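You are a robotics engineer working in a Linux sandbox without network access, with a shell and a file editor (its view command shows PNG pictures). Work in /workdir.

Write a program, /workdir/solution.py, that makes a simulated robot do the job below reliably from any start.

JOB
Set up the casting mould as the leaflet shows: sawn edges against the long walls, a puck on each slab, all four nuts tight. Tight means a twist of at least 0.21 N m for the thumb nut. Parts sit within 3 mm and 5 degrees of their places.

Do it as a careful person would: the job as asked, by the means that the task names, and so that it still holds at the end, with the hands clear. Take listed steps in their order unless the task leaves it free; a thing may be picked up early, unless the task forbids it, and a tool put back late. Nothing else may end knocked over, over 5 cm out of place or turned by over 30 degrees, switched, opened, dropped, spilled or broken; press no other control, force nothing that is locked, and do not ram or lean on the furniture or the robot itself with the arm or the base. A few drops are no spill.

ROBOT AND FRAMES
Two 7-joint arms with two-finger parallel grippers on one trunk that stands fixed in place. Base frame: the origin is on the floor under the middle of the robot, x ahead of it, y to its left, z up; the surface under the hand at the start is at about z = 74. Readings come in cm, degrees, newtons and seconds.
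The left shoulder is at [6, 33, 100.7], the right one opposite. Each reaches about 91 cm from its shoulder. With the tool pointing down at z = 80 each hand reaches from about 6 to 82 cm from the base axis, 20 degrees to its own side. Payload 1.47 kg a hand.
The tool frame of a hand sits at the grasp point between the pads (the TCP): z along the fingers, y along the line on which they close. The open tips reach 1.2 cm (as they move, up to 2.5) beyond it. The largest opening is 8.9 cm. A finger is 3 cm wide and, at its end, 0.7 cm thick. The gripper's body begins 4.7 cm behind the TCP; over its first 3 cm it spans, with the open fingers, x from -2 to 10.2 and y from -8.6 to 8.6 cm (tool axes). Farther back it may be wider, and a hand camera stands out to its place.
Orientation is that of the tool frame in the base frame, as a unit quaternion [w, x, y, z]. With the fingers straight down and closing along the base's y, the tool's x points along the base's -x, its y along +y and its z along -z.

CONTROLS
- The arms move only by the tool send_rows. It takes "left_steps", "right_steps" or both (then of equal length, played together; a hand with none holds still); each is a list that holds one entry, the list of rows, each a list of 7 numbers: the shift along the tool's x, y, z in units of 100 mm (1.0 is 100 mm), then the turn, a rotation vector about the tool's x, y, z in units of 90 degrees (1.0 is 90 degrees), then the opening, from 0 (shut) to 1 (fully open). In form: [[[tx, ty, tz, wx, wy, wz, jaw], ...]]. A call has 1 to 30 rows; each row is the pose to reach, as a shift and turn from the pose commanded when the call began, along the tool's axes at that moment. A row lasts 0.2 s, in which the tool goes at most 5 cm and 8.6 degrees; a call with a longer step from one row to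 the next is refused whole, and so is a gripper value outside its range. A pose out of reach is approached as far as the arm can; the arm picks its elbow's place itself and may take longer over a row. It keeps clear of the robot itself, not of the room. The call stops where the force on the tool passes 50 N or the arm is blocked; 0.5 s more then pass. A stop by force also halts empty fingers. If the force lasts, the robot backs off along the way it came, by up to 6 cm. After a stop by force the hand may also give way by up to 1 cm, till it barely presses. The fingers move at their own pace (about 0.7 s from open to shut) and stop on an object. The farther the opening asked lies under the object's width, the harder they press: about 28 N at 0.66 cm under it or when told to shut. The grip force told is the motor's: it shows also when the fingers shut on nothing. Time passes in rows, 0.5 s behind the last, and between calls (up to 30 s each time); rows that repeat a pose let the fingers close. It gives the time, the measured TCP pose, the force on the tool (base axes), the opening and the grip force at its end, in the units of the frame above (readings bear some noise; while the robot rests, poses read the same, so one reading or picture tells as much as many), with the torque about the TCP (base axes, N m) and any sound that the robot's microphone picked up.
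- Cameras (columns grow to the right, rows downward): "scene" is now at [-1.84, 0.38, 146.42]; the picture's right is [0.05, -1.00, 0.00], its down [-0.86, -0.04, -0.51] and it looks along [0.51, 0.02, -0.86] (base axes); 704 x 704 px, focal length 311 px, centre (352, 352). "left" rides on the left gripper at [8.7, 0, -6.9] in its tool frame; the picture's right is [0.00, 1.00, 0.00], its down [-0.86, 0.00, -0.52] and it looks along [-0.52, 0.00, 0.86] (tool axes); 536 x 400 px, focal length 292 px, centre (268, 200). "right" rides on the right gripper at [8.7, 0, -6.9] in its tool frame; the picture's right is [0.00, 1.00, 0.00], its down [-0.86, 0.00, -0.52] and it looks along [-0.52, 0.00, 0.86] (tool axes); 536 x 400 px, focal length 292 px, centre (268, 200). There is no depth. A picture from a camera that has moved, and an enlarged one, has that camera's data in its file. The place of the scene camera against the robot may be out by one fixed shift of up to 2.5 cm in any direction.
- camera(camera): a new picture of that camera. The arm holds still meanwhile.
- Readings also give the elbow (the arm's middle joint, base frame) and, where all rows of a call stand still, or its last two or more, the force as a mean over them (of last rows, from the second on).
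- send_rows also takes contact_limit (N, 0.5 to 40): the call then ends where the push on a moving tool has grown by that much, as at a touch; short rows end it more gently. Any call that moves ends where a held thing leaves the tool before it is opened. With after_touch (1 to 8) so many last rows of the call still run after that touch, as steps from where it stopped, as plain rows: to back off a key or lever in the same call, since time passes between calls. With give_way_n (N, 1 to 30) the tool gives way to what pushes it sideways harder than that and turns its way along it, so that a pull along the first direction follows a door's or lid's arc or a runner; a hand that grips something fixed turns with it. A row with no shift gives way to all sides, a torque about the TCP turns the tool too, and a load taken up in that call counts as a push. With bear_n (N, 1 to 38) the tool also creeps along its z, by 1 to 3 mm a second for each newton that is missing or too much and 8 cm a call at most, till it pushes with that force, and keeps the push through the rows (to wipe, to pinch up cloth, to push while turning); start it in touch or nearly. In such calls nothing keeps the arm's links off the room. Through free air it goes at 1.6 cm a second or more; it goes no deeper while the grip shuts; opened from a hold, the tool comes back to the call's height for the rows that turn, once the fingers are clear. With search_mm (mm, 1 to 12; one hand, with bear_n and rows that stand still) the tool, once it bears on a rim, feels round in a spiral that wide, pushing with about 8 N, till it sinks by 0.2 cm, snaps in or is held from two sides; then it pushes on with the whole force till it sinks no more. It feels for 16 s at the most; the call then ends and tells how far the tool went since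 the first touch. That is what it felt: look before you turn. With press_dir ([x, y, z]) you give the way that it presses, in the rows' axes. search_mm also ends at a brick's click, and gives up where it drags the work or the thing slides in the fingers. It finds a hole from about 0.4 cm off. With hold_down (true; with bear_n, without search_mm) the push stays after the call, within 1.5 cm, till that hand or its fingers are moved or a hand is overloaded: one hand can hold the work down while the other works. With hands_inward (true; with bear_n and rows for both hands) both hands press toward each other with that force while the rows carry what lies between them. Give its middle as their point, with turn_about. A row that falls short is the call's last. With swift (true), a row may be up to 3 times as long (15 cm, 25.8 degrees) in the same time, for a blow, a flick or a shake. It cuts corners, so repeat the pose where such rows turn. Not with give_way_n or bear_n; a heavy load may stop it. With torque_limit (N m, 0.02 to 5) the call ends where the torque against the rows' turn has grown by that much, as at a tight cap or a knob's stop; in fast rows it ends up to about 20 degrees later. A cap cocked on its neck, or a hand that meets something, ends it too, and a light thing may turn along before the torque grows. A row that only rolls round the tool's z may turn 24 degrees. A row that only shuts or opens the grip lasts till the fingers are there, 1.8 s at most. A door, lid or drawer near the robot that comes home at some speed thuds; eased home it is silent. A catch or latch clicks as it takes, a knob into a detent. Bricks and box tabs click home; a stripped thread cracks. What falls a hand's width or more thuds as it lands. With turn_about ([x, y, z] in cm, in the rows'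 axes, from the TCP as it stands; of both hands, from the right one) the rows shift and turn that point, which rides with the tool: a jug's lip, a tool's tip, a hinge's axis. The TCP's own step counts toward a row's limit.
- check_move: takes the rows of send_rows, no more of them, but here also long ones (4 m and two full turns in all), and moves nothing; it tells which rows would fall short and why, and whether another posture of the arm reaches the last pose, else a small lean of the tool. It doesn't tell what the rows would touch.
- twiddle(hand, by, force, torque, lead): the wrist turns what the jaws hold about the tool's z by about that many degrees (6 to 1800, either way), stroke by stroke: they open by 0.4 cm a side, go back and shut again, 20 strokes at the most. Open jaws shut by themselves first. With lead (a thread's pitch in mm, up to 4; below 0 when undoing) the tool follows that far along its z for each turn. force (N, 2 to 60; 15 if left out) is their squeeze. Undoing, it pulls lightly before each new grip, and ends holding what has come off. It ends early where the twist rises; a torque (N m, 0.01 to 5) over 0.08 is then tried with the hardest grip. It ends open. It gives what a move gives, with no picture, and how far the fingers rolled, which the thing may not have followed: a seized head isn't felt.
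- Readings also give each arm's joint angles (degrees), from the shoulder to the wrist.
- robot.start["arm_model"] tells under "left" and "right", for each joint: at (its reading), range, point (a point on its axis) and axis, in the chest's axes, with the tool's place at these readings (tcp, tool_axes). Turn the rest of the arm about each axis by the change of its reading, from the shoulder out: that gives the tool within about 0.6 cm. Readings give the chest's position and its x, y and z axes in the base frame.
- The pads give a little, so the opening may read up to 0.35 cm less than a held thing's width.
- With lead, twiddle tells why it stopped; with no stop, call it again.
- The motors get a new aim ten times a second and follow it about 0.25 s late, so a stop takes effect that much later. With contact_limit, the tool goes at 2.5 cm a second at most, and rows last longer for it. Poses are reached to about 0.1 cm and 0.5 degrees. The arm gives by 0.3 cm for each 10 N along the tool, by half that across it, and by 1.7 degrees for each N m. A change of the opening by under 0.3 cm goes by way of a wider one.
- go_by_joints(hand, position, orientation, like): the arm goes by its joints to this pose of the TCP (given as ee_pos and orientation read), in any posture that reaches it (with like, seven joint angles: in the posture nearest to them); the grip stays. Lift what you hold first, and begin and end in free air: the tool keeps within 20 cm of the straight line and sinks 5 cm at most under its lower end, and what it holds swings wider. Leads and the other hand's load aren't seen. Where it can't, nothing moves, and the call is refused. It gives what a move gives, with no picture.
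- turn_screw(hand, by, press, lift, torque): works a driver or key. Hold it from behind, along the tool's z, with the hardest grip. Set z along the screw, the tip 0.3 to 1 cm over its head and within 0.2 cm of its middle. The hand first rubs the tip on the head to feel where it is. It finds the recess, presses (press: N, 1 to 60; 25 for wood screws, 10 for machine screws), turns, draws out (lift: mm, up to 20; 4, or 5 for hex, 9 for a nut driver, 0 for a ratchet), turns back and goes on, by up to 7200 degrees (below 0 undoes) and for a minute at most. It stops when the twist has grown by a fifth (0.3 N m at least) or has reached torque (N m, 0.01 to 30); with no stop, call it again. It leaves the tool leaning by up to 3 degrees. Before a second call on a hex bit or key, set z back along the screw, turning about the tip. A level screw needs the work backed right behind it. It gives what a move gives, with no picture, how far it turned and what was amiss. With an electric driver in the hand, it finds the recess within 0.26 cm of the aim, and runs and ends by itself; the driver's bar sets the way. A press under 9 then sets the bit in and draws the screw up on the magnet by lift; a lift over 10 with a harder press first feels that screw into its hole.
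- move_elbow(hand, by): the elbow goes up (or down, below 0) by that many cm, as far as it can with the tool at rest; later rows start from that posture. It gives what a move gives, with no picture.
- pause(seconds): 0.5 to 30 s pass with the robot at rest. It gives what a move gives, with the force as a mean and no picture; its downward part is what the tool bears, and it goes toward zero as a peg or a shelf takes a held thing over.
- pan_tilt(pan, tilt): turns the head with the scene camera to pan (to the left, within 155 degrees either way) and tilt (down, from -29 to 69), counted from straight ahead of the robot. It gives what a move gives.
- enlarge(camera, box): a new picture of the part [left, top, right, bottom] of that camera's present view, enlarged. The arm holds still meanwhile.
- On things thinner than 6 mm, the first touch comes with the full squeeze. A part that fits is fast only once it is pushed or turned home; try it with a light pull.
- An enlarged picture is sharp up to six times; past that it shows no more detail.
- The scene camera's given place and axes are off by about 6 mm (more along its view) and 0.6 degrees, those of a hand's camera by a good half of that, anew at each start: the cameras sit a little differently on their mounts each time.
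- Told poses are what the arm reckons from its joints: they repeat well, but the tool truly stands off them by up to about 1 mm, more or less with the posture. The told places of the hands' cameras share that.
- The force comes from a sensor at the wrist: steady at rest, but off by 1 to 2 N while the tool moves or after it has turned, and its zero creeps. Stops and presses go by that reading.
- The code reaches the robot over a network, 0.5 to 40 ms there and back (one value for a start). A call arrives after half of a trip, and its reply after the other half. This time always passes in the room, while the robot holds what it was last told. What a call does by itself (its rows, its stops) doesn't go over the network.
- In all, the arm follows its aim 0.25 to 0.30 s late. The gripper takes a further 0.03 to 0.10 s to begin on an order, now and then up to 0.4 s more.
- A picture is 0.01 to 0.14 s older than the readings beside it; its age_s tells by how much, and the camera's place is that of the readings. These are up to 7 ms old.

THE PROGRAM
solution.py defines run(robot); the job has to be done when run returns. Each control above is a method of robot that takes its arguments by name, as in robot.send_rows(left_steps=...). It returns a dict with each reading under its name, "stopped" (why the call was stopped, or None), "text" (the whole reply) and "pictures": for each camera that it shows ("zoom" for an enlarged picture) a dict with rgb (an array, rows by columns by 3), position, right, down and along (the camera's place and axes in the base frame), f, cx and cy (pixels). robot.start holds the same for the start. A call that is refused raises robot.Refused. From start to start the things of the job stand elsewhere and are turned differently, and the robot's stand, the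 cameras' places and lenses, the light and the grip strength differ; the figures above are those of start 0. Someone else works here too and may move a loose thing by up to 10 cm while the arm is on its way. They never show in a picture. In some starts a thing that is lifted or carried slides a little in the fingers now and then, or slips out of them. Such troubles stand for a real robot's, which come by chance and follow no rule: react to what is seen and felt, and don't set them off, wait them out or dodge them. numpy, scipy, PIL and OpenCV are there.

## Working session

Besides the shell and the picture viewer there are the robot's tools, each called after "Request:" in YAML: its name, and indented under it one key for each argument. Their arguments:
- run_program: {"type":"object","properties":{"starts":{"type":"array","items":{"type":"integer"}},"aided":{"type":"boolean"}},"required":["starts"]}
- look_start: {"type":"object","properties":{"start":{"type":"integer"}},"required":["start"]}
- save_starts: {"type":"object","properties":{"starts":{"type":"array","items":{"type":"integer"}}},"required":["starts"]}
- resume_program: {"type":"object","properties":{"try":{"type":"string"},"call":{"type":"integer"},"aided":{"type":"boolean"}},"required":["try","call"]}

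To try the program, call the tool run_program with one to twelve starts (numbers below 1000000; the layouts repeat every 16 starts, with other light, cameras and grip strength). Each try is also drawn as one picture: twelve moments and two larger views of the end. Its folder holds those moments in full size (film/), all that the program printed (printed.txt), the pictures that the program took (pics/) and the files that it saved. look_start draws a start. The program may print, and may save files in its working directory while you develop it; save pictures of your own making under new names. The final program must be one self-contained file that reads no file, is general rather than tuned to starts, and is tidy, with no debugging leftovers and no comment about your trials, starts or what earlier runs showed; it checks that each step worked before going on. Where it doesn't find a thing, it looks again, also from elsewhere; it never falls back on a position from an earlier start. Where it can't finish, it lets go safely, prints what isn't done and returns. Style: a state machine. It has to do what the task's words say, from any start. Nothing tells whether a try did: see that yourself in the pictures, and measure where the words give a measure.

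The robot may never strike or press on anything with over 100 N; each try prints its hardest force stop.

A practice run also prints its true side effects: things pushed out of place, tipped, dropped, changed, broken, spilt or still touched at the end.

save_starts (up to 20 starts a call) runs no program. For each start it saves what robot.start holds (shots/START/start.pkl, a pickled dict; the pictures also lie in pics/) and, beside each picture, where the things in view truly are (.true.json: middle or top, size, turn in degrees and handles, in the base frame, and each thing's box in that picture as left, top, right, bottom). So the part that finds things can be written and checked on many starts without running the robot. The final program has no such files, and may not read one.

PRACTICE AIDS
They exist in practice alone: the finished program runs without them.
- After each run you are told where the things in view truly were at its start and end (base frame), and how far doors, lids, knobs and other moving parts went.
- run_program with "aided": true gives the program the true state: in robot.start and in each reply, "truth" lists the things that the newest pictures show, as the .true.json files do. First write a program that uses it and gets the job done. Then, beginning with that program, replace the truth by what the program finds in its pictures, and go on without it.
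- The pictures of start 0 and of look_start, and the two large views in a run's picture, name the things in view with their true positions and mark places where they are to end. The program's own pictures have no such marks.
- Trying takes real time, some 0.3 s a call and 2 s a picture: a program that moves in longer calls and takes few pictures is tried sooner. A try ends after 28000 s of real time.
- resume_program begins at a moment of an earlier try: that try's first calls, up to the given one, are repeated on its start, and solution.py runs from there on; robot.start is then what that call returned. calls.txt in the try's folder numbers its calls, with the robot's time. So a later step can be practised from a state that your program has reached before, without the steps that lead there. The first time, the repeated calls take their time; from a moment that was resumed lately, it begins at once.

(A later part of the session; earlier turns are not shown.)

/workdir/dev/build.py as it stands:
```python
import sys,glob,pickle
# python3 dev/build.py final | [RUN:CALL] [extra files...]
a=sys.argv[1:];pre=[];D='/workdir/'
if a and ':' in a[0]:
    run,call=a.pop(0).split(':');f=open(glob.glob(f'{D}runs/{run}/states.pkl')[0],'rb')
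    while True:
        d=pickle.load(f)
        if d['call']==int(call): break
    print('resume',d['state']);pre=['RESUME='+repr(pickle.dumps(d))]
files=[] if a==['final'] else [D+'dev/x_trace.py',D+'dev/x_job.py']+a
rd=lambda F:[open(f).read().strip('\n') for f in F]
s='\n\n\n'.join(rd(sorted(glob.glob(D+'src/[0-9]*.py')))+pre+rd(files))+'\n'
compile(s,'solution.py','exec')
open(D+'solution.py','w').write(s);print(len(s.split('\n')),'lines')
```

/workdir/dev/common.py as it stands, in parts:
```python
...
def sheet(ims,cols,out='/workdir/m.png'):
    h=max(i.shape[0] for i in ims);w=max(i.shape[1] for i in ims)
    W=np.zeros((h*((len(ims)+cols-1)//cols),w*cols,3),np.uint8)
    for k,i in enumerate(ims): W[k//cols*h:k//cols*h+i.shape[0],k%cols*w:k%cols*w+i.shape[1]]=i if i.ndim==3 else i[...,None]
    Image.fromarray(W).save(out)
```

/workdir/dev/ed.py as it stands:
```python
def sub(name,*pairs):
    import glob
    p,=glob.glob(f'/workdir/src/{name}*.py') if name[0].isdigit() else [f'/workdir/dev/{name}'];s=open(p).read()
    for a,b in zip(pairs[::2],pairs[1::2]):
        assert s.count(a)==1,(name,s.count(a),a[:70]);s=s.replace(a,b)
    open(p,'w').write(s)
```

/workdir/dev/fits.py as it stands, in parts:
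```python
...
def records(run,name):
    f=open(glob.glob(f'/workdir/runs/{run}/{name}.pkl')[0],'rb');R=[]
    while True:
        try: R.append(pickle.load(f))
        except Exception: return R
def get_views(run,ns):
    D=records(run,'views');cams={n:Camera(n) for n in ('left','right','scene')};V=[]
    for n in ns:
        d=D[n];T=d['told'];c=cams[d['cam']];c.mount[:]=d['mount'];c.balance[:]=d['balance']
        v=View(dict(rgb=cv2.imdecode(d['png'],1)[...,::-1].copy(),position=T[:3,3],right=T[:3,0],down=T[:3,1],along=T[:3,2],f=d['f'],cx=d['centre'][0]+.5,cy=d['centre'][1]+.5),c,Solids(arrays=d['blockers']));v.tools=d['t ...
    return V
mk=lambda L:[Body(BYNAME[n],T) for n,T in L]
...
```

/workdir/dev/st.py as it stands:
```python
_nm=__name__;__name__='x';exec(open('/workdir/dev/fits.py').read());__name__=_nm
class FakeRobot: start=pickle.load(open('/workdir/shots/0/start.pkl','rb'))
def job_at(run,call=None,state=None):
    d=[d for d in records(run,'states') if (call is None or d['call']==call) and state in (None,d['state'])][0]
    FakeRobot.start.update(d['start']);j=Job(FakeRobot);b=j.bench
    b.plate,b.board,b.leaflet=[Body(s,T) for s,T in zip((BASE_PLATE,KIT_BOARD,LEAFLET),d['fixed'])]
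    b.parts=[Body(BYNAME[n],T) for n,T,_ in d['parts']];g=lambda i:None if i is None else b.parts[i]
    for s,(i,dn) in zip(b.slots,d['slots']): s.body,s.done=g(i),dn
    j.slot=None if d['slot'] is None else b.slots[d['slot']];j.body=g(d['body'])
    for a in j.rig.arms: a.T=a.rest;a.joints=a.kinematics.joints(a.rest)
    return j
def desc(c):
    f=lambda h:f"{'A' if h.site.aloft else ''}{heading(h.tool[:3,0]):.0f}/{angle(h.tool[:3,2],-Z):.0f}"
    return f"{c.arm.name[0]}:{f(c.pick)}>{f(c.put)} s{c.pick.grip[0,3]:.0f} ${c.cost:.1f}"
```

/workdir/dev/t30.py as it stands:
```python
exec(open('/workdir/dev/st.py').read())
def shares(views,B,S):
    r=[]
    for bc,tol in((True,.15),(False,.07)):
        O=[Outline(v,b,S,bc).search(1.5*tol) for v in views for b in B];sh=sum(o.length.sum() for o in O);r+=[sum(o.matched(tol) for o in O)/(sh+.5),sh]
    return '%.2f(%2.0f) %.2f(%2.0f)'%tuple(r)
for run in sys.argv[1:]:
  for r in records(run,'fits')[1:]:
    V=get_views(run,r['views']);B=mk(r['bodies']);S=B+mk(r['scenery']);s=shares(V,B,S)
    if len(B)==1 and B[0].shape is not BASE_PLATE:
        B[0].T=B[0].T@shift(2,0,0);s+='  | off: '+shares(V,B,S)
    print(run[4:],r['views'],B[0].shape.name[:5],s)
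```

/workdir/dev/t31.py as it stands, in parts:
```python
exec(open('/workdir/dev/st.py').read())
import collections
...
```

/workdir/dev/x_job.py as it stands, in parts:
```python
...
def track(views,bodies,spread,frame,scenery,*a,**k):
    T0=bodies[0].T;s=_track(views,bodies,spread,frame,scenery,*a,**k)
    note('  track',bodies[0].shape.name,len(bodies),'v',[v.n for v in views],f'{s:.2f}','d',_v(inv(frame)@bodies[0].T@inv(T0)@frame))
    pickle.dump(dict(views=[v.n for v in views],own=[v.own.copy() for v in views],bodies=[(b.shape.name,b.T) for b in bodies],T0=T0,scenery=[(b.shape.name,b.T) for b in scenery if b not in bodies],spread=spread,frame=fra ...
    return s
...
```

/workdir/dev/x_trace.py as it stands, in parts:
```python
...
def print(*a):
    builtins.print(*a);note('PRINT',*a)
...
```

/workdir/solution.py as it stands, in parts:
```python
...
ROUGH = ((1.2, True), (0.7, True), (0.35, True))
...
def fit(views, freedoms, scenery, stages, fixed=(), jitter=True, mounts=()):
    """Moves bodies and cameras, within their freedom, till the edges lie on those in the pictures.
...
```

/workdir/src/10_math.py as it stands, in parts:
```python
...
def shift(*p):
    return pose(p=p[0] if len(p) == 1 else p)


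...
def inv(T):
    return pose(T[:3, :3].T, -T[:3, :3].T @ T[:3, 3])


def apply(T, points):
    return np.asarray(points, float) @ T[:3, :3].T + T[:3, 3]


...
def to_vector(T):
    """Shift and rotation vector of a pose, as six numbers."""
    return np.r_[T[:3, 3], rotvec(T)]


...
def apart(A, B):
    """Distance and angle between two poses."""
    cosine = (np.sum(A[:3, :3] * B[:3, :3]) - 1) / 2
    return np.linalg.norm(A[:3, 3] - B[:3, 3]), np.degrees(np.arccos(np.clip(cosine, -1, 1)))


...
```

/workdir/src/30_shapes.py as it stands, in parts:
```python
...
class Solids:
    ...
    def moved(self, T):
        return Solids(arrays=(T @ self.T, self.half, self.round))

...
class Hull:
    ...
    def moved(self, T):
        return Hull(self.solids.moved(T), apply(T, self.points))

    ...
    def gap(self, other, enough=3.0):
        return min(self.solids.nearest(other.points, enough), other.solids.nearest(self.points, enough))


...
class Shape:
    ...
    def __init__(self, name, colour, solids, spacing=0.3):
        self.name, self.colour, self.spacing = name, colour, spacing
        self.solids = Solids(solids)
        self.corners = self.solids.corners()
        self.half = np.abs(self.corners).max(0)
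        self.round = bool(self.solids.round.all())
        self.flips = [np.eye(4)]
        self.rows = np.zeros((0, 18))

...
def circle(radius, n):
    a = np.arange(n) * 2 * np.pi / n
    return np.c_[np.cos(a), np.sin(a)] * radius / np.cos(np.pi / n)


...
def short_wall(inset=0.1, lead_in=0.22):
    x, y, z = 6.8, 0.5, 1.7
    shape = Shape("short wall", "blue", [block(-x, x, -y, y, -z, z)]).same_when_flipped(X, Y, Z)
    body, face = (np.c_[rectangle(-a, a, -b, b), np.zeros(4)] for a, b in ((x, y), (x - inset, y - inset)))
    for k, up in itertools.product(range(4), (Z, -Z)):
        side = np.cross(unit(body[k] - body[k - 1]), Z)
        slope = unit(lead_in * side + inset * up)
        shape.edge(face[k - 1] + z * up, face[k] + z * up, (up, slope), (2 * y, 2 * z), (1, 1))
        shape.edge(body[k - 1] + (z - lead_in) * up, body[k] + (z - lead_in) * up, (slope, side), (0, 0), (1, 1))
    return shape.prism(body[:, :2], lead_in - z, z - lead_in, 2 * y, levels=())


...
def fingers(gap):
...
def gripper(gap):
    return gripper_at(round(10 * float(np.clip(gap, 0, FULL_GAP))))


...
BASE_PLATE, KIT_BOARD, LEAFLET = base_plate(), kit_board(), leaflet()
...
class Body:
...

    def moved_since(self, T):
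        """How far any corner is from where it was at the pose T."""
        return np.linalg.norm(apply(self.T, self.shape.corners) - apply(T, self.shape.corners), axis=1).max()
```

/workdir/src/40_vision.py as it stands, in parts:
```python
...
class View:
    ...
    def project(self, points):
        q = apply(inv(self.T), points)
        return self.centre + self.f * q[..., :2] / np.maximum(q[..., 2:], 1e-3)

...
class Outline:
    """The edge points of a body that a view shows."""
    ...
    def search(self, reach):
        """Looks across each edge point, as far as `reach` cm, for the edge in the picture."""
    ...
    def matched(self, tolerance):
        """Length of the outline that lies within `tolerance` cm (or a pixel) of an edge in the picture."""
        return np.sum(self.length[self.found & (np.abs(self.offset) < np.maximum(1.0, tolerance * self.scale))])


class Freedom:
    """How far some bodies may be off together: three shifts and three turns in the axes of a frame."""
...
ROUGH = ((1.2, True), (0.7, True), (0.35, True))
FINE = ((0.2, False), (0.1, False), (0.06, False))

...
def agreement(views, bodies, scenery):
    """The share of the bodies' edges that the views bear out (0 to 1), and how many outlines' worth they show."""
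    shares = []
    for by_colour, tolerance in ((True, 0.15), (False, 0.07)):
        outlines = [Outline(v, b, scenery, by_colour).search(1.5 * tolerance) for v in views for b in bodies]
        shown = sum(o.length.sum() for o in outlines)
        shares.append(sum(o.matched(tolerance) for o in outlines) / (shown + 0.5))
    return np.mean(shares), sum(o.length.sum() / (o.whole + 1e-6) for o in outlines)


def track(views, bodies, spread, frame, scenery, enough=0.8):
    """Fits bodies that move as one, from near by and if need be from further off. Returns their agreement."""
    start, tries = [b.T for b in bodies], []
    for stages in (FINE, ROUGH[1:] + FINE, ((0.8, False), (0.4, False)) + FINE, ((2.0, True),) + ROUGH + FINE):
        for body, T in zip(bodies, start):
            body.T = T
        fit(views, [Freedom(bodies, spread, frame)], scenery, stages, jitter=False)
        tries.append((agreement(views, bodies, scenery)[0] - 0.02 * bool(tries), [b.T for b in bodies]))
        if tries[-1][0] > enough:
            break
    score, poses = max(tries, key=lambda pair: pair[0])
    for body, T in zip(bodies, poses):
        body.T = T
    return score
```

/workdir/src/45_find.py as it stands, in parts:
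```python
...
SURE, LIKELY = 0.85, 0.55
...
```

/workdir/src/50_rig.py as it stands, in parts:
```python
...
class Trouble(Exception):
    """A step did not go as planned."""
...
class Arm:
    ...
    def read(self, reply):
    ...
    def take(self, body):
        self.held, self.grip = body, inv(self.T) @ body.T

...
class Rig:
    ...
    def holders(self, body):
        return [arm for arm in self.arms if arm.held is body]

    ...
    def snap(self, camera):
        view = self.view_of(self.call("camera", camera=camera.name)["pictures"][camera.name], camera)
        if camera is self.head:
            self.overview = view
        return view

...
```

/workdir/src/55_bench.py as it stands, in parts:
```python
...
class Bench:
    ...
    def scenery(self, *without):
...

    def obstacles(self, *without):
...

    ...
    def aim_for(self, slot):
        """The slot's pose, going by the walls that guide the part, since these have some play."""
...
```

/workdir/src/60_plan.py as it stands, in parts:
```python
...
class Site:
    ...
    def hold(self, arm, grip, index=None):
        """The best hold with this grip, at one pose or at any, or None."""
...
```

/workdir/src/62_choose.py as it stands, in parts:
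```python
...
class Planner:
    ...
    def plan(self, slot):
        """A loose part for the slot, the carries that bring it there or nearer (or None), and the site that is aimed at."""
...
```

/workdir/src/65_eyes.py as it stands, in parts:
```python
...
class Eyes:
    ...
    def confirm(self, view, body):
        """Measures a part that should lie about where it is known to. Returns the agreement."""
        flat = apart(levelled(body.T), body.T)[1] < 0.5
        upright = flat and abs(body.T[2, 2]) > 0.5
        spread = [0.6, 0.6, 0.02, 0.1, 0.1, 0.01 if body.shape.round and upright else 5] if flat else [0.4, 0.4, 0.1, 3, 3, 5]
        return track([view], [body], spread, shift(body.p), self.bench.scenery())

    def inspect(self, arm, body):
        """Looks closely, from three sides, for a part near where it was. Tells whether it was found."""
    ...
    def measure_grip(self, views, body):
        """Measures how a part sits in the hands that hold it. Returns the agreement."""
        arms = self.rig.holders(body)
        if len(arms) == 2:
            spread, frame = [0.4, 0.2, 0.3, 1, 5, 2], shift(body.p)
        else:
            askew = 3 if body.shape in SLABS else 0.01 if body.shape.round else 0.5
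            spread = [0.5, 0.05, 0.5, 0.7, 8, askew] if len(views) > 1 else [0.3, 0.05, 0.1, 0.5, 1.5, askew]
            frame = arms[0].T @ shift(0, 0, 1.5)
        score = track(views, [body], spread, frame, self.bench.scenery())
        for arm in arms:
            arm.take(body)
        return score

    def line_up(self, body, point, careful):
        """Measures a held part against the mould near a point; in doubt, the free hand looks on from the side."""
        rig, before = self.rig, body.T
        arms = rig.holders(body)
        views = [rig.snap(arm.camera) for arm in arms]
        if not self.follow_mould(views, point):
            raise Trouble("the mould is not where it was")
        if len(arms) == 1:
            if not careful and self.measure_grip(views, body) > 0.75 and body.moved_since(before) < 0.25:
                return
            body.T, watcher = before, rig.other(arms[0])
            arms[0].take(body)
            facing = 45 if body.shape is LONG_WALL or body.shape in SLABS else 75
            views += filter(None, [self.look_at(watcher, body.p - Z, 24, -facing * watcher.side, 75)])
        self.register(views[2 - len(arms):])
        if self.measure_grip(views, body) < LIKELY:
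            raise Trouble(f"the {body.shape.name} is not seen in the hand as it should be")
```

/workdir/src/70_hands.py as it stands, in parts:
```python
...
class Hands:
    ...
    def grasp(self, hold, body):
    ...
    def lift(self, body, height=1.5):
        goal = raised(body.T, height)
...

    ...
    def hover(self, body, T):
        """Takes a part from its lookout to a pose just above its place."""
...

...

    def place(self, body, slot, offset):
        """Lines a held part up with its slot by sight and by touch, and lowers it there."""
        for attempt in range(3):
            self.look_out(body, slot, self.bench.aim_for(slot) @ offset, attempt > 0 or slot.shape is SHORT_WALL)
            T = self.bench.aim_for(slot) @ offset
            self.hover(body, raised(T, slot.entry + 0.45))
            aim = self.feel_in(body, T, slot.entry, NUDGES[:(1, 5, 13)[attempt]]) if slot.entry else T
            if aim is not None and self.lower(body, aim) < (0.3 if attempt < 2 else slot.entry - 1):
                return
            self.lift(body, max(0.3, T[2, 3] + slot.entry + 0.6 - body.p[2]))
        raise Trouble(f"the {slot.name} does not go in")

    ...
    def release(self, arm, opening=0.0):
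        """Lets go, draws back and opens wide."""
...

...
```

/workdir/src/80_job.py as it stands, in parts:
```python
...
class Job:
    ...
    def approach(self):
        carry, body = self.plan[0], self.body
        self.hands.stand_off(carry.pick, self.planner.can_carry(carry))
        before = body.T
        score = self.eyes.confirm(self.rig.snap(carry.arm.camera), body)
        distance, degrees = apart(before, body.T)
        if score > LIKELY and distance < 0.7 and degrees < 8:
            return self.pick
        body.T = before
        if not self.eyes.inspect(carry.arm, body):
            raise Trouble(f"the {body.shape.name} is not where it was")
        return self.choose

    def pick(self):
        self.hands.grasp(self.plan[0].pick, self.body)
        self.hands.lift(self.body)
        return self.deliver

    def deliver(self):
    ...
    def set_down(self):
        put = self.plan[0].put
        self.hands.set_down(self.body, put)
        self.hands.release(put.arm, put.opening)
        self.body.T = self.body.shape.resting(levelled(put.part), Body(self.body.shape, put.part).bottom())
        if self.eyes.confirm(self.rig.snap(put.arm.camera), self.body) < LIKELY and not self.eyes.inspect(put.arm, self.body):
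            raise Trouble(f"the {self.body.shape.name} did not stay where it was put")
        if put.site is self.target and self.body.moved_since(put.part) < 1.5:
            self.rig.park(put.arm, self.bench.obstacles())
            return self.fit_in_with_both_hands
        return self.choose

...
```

```bash
cd /workdir/dev && export OMP_NUM_THREADS=1 OPENBLAS_NUM_THREADS=1; python3 - <<'E'
from ed import sub
sub('30','(up, slope), (2 * y, 2 * z), (1, 1))','(up, slope), (2 * y, 0), (1, 1))')
sub('40','''def track(views, bodies, spread, frame, scenery, enough=0.8):
    """Fits bodies that move as one, from near by and if need be from further off. Returns their agreement."""
    start, tries = [b.T for b in bodies], []
    for stages in (FINE, ROUGH[1:] + FINE, ((0.8, False), (0.4, False)) + FINE, ((2.0, True),) + ROUGH + FINE):
        for body, T in zip(bodies, start):
            body.T = T
        fit(views, [Freedom(bodies, spread, frame)], scenery, stages, jitter=False)
        tries.append((agreement(views, bodies, scenery)[0] - 0.02 * bool(tries), [b.T for b in bodies]))
''','''def track(views, bodies, spread, frame, scenery, enough=0.85, leaps=()):
    """Fits bodies that move as one, from near by and if need be from further off. Returns their agreement.

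    `leaps` are larger shifts that they may have made.
    """
    start, tries = [b.T for b in bodies], []
    ways = [(stages, np.zeros(3)) for stages in (FINE, ROUGH[1:] + FINE, WIDE + FINE, ((2.0, True),) + ROUGH + FINE)]
    for stages, leap in ways + [(WIDE + FINE, leap) for leap in leaps]:
        for body, T in zip(bodies, start):
            body.T = shift(leap) @ T
        fit(views, [Freedom(bodies, spread, frame)], scenery, stages, jitter=False)
        doubt = 0.02 * bool(tries) + 0.04 * min(1, bodies[0].moved_since(start[0]))
        tries.append((agreement(views, bodies, scenery)[0] - doubt, [b.T for b in bodies]))
''','''FINE = (''','''WIDE = ((0.8, False), (0.4, False))
FINE = (''')
sub('30','''    def moved_since(self, T):''','''    def lengthwise(self):
        """Shifts along its length, which leave most of its outline as it is."""
        return [way * far * self.T[:3, 0] for far in np.arange(1.2, 0.72 * self.shape.half[0], 1.2) for way in (1, -1)]

    def moved_since(self, T):''')
sub('65','''return track([view], [body], spread, shift(body.p), self.bench.scenery())''','''return track([view], [body], spread, shift(body.p), self.bench.scenery(), leaps=body.lengthwise())''',
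'''score = track(views, [body], spread, frame, self.bench.scenery())''','''score = track(views, [body], spread, frame, self.bench.scenery(), leaps=body.lengthwise())''')
E
python3 t30.py 013_start0 013_start1 | grep short; cp found.pkl found_old.pkl; time python3 t12.py | cut -c1-260
```

```text
start0 [25] short 0.96(13) 0.64(13)  | off: 0.70(16) 0.53(15)
start0 [26, 27] short 0.88(12) 0.57(22)  | off: 0.44(18) 0.40(24)
start0 [28] short 0.89( 8) 0.80(12)  | off: 0.81( 9) 0.69(12)
start0 [29] short 0.96(12) 0.75(13)  | off: 0.72(13) 0.50(13)
start0 [30, 31] short 0.73(11) 0.48(20)  | off: 0.43(14) 0.30(21)
start0 [32] short 0.94( 8) 0.81(12)  | off: 0.89(10) 0.67(12)
start0 [33] short 0.95(13) 0.96(13)  | off: 0.72(12) 0.72(12)
start1 [28] short 0.96(12) 0.90(13)  | off: 0.74(14) 0.68(14)
start1 [29] short 0.82( 6) 0.92( 6)  | off: 0.55( 8) 0.55( 8)
start1 [30] short 0.96(12) 0.84(13)  | off: 0.72(13) 0.62(13)
start1 [31] short 0.96(13) 0.74(13)  | off: 0.72(13) 0.59(13)
start1 [32, 33] short 0.84(14) 0.83(22)  | off: 0.44(20) 0.46(23)
start1 [34] short 0.91( 9) 0.75(13)  | off: 0.85(11) 0.70(12)
start1 [35] short 0.96(13) 0.69(13)  | off: 0.80(12) 0.54(12)
start1 [36] short 0.93( 6) 0.87( 9)  | off: 0.77( 5) 0.74( 7)
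start1 [37] short 0.86(11) 0.83(11)  | off: 0.95( 9) 0.78(13)
18 18s lo 98 91 | sh 92 89 85[d0.24 t3/0] | re 90 84 | ye 89 82 | cl 95 93 | th 96(t0) 95(t1) 82 79(t68) | pu 97 95 80[d0.23 t0/0] 60[d0.16 t22/45]
19 9s lo 96 93 | sh 94 84 82 | re 87 85 | ye 87 86 | cl 98 97 | th 95(t1) 94(t1) 94 78(t91) | pu 97 93 93 84
16 28s lo 92 82 | sh 97 91 88 | re 82 74 | ye 77 85 | cl 91 80 | th 95 89(t1) 86(t90) 83(t2) | pu 95 94 82 79
20 9s lo 98 89 | sh 96 95 83 | re 97 91 | ye 90 86 | cl 96 88 | th 98 95(t1) 95(t1) 80(t51) | pu 98 97 96 95
17 15s lo 90 82 | sh 91 90 86 | re 88 80 | ye 87 85 | cl 96 85 | th 93(t1) 86 77(t0) 72(t53) | pu 97 96 90 89
21 11s lo 94 93 | sh 90 89 88 | re 87 86 | ye 86 80 | cl 95 91 | th 98(t1) 97(t1) 88(t90) 81 | pu 97 96 93 91
22 17s lo 92 90 | sh 95 92 90 | re 92 82 | ye 82 81 | cl 96 92 | th 96(t1) 94(t0) 94(t1) 74[d0.38 t54/50] | pu 95 87 85 79
24 15s lo 85 80 | sh 91 85 84 | re 88 85 | ye 86 80 | cl 97 93 | th 97 96(t1) 94(t1) 86(t1) | pu 91 91 83 80
23 12s lo 86 84 | sh 95[d0.24 t81/82] 93 88 | re 86 83 | ye 78 75 | cl 91 90 | th 95(t1) 94(t1) 94 91(t0) | pu 93 90 86 84
26 11s lo 97 93 | sh 92 88 80[d0.24 t10/10] | re 88 84 | ye 86 78 | cl 96 93 | th 96(t1) 95 93(t1) 92(t1) | pu 96 94 92 92
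25 22s lo 97 87 | sh 96 91 90 | re 81 84 | ye 85 74 | cl 85 81 | th 97(t0) 95(t1) 94(t1) 64 | pu 95 87 81 75
27 15s lo 97 92 | sh 96 87 81 | re 88 77 | ye 88 85 | cl 93 93 | th 96(t1) 95 94(t0) 86(t0) | pu 95 94 91 84
28 18s lo 96 87 | sh 96 91 81 | re 86 85 | ye 84 74 | cl 93 92 | th 97 96(t0) 95(t0) 86(t1) | pu 98 97 87 87
29 12s lo 88 84 | sh 97 97 95[d0.66 t1/0] | re 80 79 | ye 87 81 | cl 96 95 | th 97(t1) 96(t0) 85 79(t59) | pu 91[d0.42 t90/90] 88 84 77[d1.59 t1/0]
30 22s lo 89 89 | sh 96[d0.65 t1/0] 95[d0.47 t82/82] 95[d0.72 t1/0] | re 78 73 | ye 90 78 | cl 92 87 | th 94(t0) 94(t0) 92 81(t15) | pu 91 87 85 MISSING
31 10s lo 99 97 | sh 98 88 87 | re 89 84 | ye 80 79 | cl 95 93 | th 95(t0) 95(t1) 93(t1) 75 | pu 96 93 92 82
real	2m10.611s
user	3m58.376s
sys	0m5.264s
```

```bash
cd /workdir/dev && export OMP_NUM_THREADS=1 OPENBLAS_NUM_THREADS=1; cat > zoomfit.py <<'E'
# zoomfit.py RUN view x y z half ... : crop round a body point (body frame) of the last fit of the view
exec(open('/workdir/dev/st.py').read())
ims=[]
for a in sys.argv[1:]:
    run,n,*p,w=a.split(',');n=int(n);w=float(w)
    r=[r for r in records(run,'fits') if n in r['views']][-1]
    v,=get_views(run,[n]);B=mk(r['bodies']);S=B+mk(r['scenery'])
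    if 'own' in r: v.own[:]=r['own'][r['views'].index(n)]
    c=v.project(apply(B[0].T,np.array(p,float)));size=330;s=size/2/w
    M=np.array([[s,0,size/2-s*c[0]],[0,s,size/2-s*c[1]]]);im=cv2.warpAffine(v.raw,M,(size,size),flags=cv2.INTER_NEAREST)
    for b in B:
        o=Outline(v,b,S).search(.105)
        for p,f,q in zip(o.pixels,o.found,o.pixels+o.normal*o.offset[:,None]):
            cv2.circle(im,tuple(((p*s+M[:,2])*8).astype(int)),10,(0,255,0) if f else (255,0,255),-1,cv2.LINE_AA,3)
            if f: cv2.circle(im,tuple(((q*s+M[:,2])*8).astype(int)),8,(255,0,0),-1,cv2.LINE_AA,3)
    ims.append(im)
sheet(ims,min(4,len(ims)))
E
python3 zoomfit.py 013_start0,29,6,0,1.7,30 013_start0,25,6,0,1.7,30 013_start1,35,-6,0,1.7,30 013_start0,26,6,0,1.7,40
```

```text
(no output)
```

View /workdir/m.png

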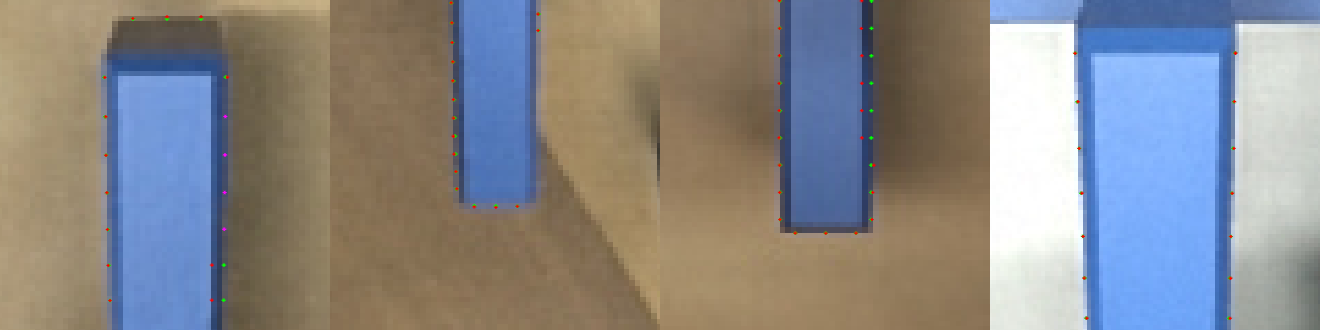

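```bash
cd /workdir/dev && export OMP_NUM_THREADS=1 OPENBLAS_NUM_THREADS=1; cp found_old.pkl found.pkl; python3 - <<'E'
from ed import sub
sub('30','(up, slope), (2 * y, 0), (1, 1))','(up, slope), (2 * y, 2 * z), (1, 1))',
'''        self.flips = [np.eye(4)]
''','''        self.flips, self.chamfer = [np.eye(4)], 0.0
''','''    body, face = (np.c_[''','''    shape.chamfer = inset
    body, face = (np.c_[''')
sub('40','''sum(o.matched(tolerance) for o in outlines)''','''sum(o.matched(tolerance + o.body.shape.chamfer / 2) for o in outlines)''',
'''.search(1.5 * tolerance) for''','''.search(1.5 * tolerance + b.shape.chamfer / 2) for''')
E
cat > t32.py <<'E'
# re-run recorded tracks
exec(open('/workdir/dev/st.py').read())
for run in sys.argv[1:]:
  for r in records(run,'fits')[1:]:
    V=get_views(run,r['views']);B=mk(r['bodies']);S=B+mk(r['scenery'])
    if len(B)>1 or B[0].shape is BASE_PLATE: continue
    for v,o in zip(V,r.get('own',())): v.own[:]=o
    old=B[0].T;B[0].T=r['T0'];t=time.time();s=track(V,B,r['spread'],r['frame'],S,leaps=B[0].lengthwise())
    print(run[4:],r['views'],B[0].shape.name[:5],'%.2f'%s,to_vector(inv(r['frame'])@B[0].T@inv(r['T0'])@r['frame']).round(2),'%.1fs'%(time.time()-t))
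E
python3 t32.py 013_start0 013_start1 | grep short; python3 t32.py 013_start13; cat ../src/62_choose.py
```

```text
start0 [25] short 0.96 [0.02 0.07 0.04 0.8  1.12 0.43] 0.0s
start0 [26, 27] short 0.86 [ 0.15 -0.02  0.37  0.31 -1.48  0.16] 0.2s
start0 [28] short 0.95 [ 0.02  0.01  0.01 -0.    0.03 -0.05] 0.0s
start0 [29] short 0.96 [ 0.04  0.06  0.    0.   -0.   -0.08] 0.0s
start0 [30, 31] short 0.77 [ 0.   -0.05  0.14  0.55 -0.05  0.06] 0.6s
start0 [32] short 0.95 [ 0.02  0.08  0.   -0.   -0.02  0.05] 0.0s
start0 [33] short 0.96 [-0.04 -0.05 -0.01  0.   -0.    0.08] 0.0s
start1 [28] short 0.96 [0.   0.03 0.01 0.   0.01 0.01] 0.0s
start1 [29] short 0.88 [-0.03  0.    0.01  0.09  0.    0.05] 0.0s
start1 [30] short 0.97 [-0.05  0.05  0.01 -0.   -0.   -0.28] 0.0s
start1 [31] short 0.96 [ 0.01  0.01 -0.   -0.    0.    0.16] 0.0s
start1 [32, 33] short 0.94 [-0.01  0.03  0.01  0.8  -0.1   0.21] 0.0s
start1 [34] short 0.95 [ 0.02 -0.05  0.   -0.    0.    0.04] 0.0s
start1 [35] short 0.97 [-0.06  0.02  0.    0.   -0.   -0.11] 0.0s
start1 [36] short 0.94 [ 0.11  0.    0.01  0.02 -0.69 -0.09] 0.0s
start1 [37] short 0.95 [-0.04  0.   -0.   -0.    0.   -0.16] 0.0s
start13 [18] long  0.97 [-0.02 -0.02 -0.    0.    0.06  0.04] 0.0s
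start13 [19] long  0.88 [-3.77 -0.   -1.04  0.2   0.24  0.01] 0.2s
start13 [19, 20] long  0.74 [-3.72  0.05 -1.06  0.45 -0.01 -0.4 ] 1.2s
start13 [21, 22] long  0.89 [-3.78 -0.04 -0.96  1.06 -0.9   0.67] 0.7s
HOVER = 0.7


def hover_over(hold):
    return hold.tool if hold.site.aloft else raised(hold.tool, hold.site.entry + HOVER)


class Planner:
    def __init__(self, rig, bench):
        self.rig, self.bench = rig, bench

    def can_reach(self, arm, *poses):
        """A test of whether the arm, at the first of the poses, can go through the others and draw back."""
        path = [T for A, B in zip(poses, poses[1:] + (backed(poses[-1], STANDOFF),)) for T in line(A, B)]
        return lambda joints: arm.after(joints, path) is not None

    def can_put(self, hold):
        return self.can_reach(hold.arm, hover_over(hold), hold.tool)

    def can_carry(self, carry):
        """A test of whether the arm, standing off from the part, can get through the whole carry."""
        arm, pick, put = carry.arm, carry.pick, carry.put
        lifted = pick.tool if pick.site.aloft else raised(pick.tool, 1.5)
        load = Hull.joined([gripper(pick.width), pick.site.shape.hull.moved(inv(pick.grip))])

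        def test(joints):
            joints = arm.after(joints, line(backed(pick.tool, STANDOFF), pick.tool) + [lifted])
            return joints is not None and self.rig.route(arm, joints, lifted, hover_over(put), load, pick.site.obstacles,
                                                         self.can_put(put), self.rig.other(arm).rest_joints) is not None
        return test

    def first_workable(self, options):
        for body, plan in sorted(options, key=lambda option: total_cost(option[1])):
            if all(self.rig.posture_for(c.arm, backed(c.pick.tool, STANDOFF), c.pick.site.obstacles, self.can_carry(c))
                   is not None for c in plan):
                return body, plan
        return None

    def plan(self, slot):
        """A loose part for the slot, the carries that bring it there or nearer (or None), and the site that is aimed at."""
        arms, bench = self.rig.arms, self.bench
        sources = {body: bench.site_of(body) for body in bench.loose_parts(slot.shape)}
        if not sources:
            raise Trouble(f"no {slot.shape.name} is to be seen")
        targets = [bench.site_in(slot)] + ([bench.site_before(slot)] if slot is bench.slots[0] else [])
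        for target in targets:
            options = [(body, [carry]) for body, source in sources.items() for carry in carries(arms, source, target)]
            choice = self.first_workable([option for option in options if total_cost(option[1]) < EASY])
            if choice:
                return *choice, target
        for body, source in sources.items():
            if on_its_side(body) and not slot.shape.round:
                options += [(body, plan) for plan in hand_to_hand(arms, source, bench.air_for(body), target)]
            else:
                options += [(body, plan) for plan in by_way_of(arms, source, bench.stage_for(body), target)]
        choice = self.first_workable([option for option in options if total_cost(option[1]) < AWKWARD])
        for body, source in sources.items():
            for plans in () if choice else self.first_steps(body, source):
                choice = self.first_workable([(body, plan) for plan in plans])
                if choice:
                    break
        return *(choice or self.first_workable(options) or (next(iter(sources)), None)), target

    def first_steps(self, body, source):
        """Lists of plans that only bring a part to lie better than it does."""
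        arms, bench = self.rig.arms, self.bench
        if body.shape.round:
            for tilt in (15, 30, 90) if body.shape is PUCK else (0, 12, 65):
                yield [[carry] for carry in carries(arms, source, bench.stage_for(body, [turn(Y, tilt)]))]
            return
        if on_its_side(body):
            yield hand_to_hand(arms, source, bench.air_for(body), bench.stage_for(body))
        flat = pose(levelled(body.T)[:3, :3])
        stage = bench.stage_for(body, [turn(Z, -heading(flat[:3, 0])) @ flat])
        yield [[carry] for carry in carries(arms, bench.site_of(body, range(-24, 25, 8)), stage)]

    def drag(self, body):
        """An arm, a pose of its shut fingers on top of a part, and the shift that gets the part free for a grip."""
        around, ways = self.bench.obstacles(body).near(body.p, body.shape.half[0] + 30), []
        for direction, distance in itertools.product(range(0, 360, 30), (2.5, 4.5, 7)):
            way = apply(turn(Z, direction), distance * X)
            if all(body.hull().moved(shift(s * way + 0.3 * Z)).gap(around) > 0.1 for s in (0.25, 0.5, 0.75, 1)):
                site = Site(body.shape, shift(0.8 * way) @ body.T, around)
                ways.append((min(site.hold_costs(arm).min() for arm in self.rig.arms) + 0.1 * distance, way))
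        cost, way = min(ways, key=lambda pair: pair[0], default=(np.inf, None))
        top, hand, options = 2 * body.p[2] - body.bottom(), gripper(0), []
        for arm, facing, lean in itertools.product(self.rig.arms, range(-90, 91, 30), (0, 15, 30, 45)):
            T = shift(*body.p[:2], top) @ turn(Z, facing) @ grip_pose(0, lean, 0.5 * np.sign(lean), 0)
            options.append((cost + arm.kinematics.strain(T)[0] + lean / 30, arm, T))
        for cost, arm, T in sorted(options, key=lambda option: option[0]):
            if np.isfinite(cost) and all(hand.moved(shift(s * way) @ T).gap(around) > 0.15 for s in (0, 0.5, 1)):
                return arm, T, way
        raise Trouble(f"there is no way to take hold of the {body.shape.name}")

    def push(self, slot):
        """An arm, and the poses from and to which its shut fingers push a slab against its wall."""
        slab, home, obstacles = slot.body, self.bench.pose_of(slot), self.bench.obstacles(slot.body)
        around, way = obstacles.near(slab.p, 30), -home[:3, 1]
        gap, hand, tip = (home[:3, 3] - slab.p) @ way, gripper(0), tip_reach(0)
        starts, costs = [], []
        for facing, lean, tilt, floor, along in itertools.product((0, 180), (0, 15, 28, 40), (0, 7, 14, 21), (0.4, 0.9),
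                                                                  (0.4, -0.6, 1.4)):
            T = pose(home[:3, :3]) @ tool_pose((0, 0, 0), facing, lean)
            T = turn(self.bench.plate.T[:3, 1], -tilt) @ T
            T = shift(apply(slab.T, (along, 0, 0)) - apply(T, (-np.sin(np.radians(lean)), 0, tip))) @ T
            starts.append(raised(shift(-3 * way) @ T, PLATE_TOP + floor - hand.moved(T).points[:, 2].min()))
            costs.append((lean / 40) ** 2 + (tilt / 15) ** 2 + floor + abs(along - 0.4))
        arms = self.rig.arms
        strains = np.array([np.maximum(*(arm.kinematics.strain(shift(d * way + 2 * Z) @ np.array(starts)) for d in (0, gap)))
                            for arm in arms])
        for k, index in ranked(strains + costs):
            options = (shift(-d * way) @ starts[index] for d in np.arange(-0.6, 2.0, 0.1))
            clearance, start = max(((min(hand.moved(T).gap(slab.hull()), 0.5,
                                         hand.moved(raised(T, 0.15)).gap(around)), T) for T in options), key=lambda o: o[0])
            end, high = shift((gap + clearance + 0.6) * way) @ start, raised(start, WALL_HEIGHT + 1)
            path = line(high, start, 1.5) + line(start, shift(-0.6 * way) @ end, 1.0)
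            if clearance > 0.17 and all(hand.moved(T).gap(around) > 0.17 for T in path):
                def onward(joints):
                    return arms[k].after(joints, path + [end]) is not None
                if self.rig.posture_for(arms[k], high, obstacles, onward) is not None:
                    return arms[k], high, start, end, onward
        raise Trouble(f"no room to push the {slot.name} home")

    def end_holds(self):
        """For each arm, the pose (from the plate's axes at a long wall's middle) at which its shut fingers meet an end."""
        holds = {}
        for arm in self.rig.arms:
            T = tool_pose((0, 0, 0), 0, 33) @ turn(X, -33 * arm.side)
            tip = apply(T, (0, arm.side * PAD_THICKNESS, tip_reach(0)))
            holds[arm] = shift((0, arm.side * LONG_WALL.half[0], 0.3) - tip) @ T
        return holds

    def strokes(self, slot):
        """A hold on the nut of a slot from which a hand can turn it clockwise, by how much, and a test for a posture."""
        obstacles, options = self.bench.obstacles(slot.body), []
        site = Site(NUT, self.bench.pose_of(slot), obstacles, slot.entry, margins=(0.6,))
        reach = {arm: site.strains(arm)[0] + site.grips.cost for arm in self.rig.arms}
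        for arm, steps in itertools.product(self.rig.arms, (12, 9, 7, 5, 4, 3)):
            costs = np.max([np.roll(reach[arm], k, 0) for k in range(steps + 1)], 0)
            free = ((flip, grip) for flip, grip in ranked(costs)
                    if all(site.opening(0, (flip - k) % len(costs), grip) for k in range(steps + 1)))
            options += [(costs[flip, grip] + 8 / steps, site.make_hold(arm, 0, flip, grip), steps * SPIN_STEP)
                        for flip, grip in itertools.islice(free, 3)]
        for _, hold, degrees in sorted(options, key=lambda option: option[0]):
            start = backed(hold.tool, STANDOFF)
            path = line(start, hold.tool) + arc(hold.tool, hold.part[:3, 3], -degrees - 5, 8)

            def onward(joints):
                return hold.arm.after(joints, path) is not None
            if self.rig.posture_for(hold.arm, start, obstacles, onward) is not None:
                return hold, degrees, onward
        raise Trouble(f"no hand can turn the {slot.name}")
```

```bash
cd /workdir/dev && python3 - <<'E'
from ed import sub
sub('80','''        self.hands.grasp(self.plan[0].pick, self.body)
        self.hands.lift(self.body)
        return self.deliver
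''','''        hold, body = self.plan[0].pick, self.body
        self.hands.grasp(hold, body)
        if not self.eyes.sits_as_planned(hold.arm):
            self.hands.release(hold.arm, hold.opening)
            return self.seek
        self.hands.lift(body)
        return self.deliver
''','''        body.T = before
        if not self.eyes.inspect(carry.arm, body):
            raise Trouble(f"the {body.shape.name} is not where it was")
        return self.choose
''','''        body.T = before
        return self.seek

    def seek(self):
        if not self.eyes.inspect(self.plan[0].arm, self.body):
            raise Trouble(f"the {self.body.shape.name} is not where it was")
        return self.choose
''','''        if self.eyes.confirm(self.rig.snap(put.arm.camera), self.body) < LIKELY and not self.eyes.inspect(put.arm, self.body):
            raise Trouble(f"the {self.body.shape.name} did not stay where it was put")
''','''        if self.eyes.confirm(self.rig.snap(put.arm.camera), self.body) < LIKELY:
            return self.seek
''')
sub('65','''    def line_up(self''','''    def sits_as_planned(self, arm):
        """Whether a part that has just been gripped was still where it had been seen."""
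        body, planned = arm.held, arm.held.T
        if body.shape.round:
            return True
        fits = self.measure_grip([self.rig.snap(arm.camera)], body) > LIKELY and apart(body.T, planned)[0] < 0.9
        body.T = planned
        arm.take(body)
        return fits

    def line_up(self''')
sub('70','''            T = self.bench.aim_for(slot) @ offset
            self.hover(''','''            T = self.bench.aim_for(slot) @ offset
            self.check_room(body, T)
            self.hover(''','''    def place(self''','''    def check_room(self, body, T):
        """The hand has to fit into the mould with the part as it now sits in the fingers."""
        arms = self.rig.holders(body)
        if len(arms) == 1 and gripper(arms[0].gap).moved(T @ inv(arms[0].grip)).gap(self.bench.obstacles(body)) < -0.1:
            raise Trouble(f"the {body.shape.name} has slid too far in the fingers")

    def place(self''')
E
cat > x_first.py <<'E'
_step2=Job.step
def _limited(self,state):
    if state.__name__=='put_back' and sum(self.troubles.values())>=LIMIT[0] or time.time()-_t0>LIMIT[1]: return None
    return _step2(self,state)
Job.step=_limited
LIMIT=(3,2400)
E
cd ..; python3 dev/build.py dev/x_first.py
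```

```text
2848 lines
```

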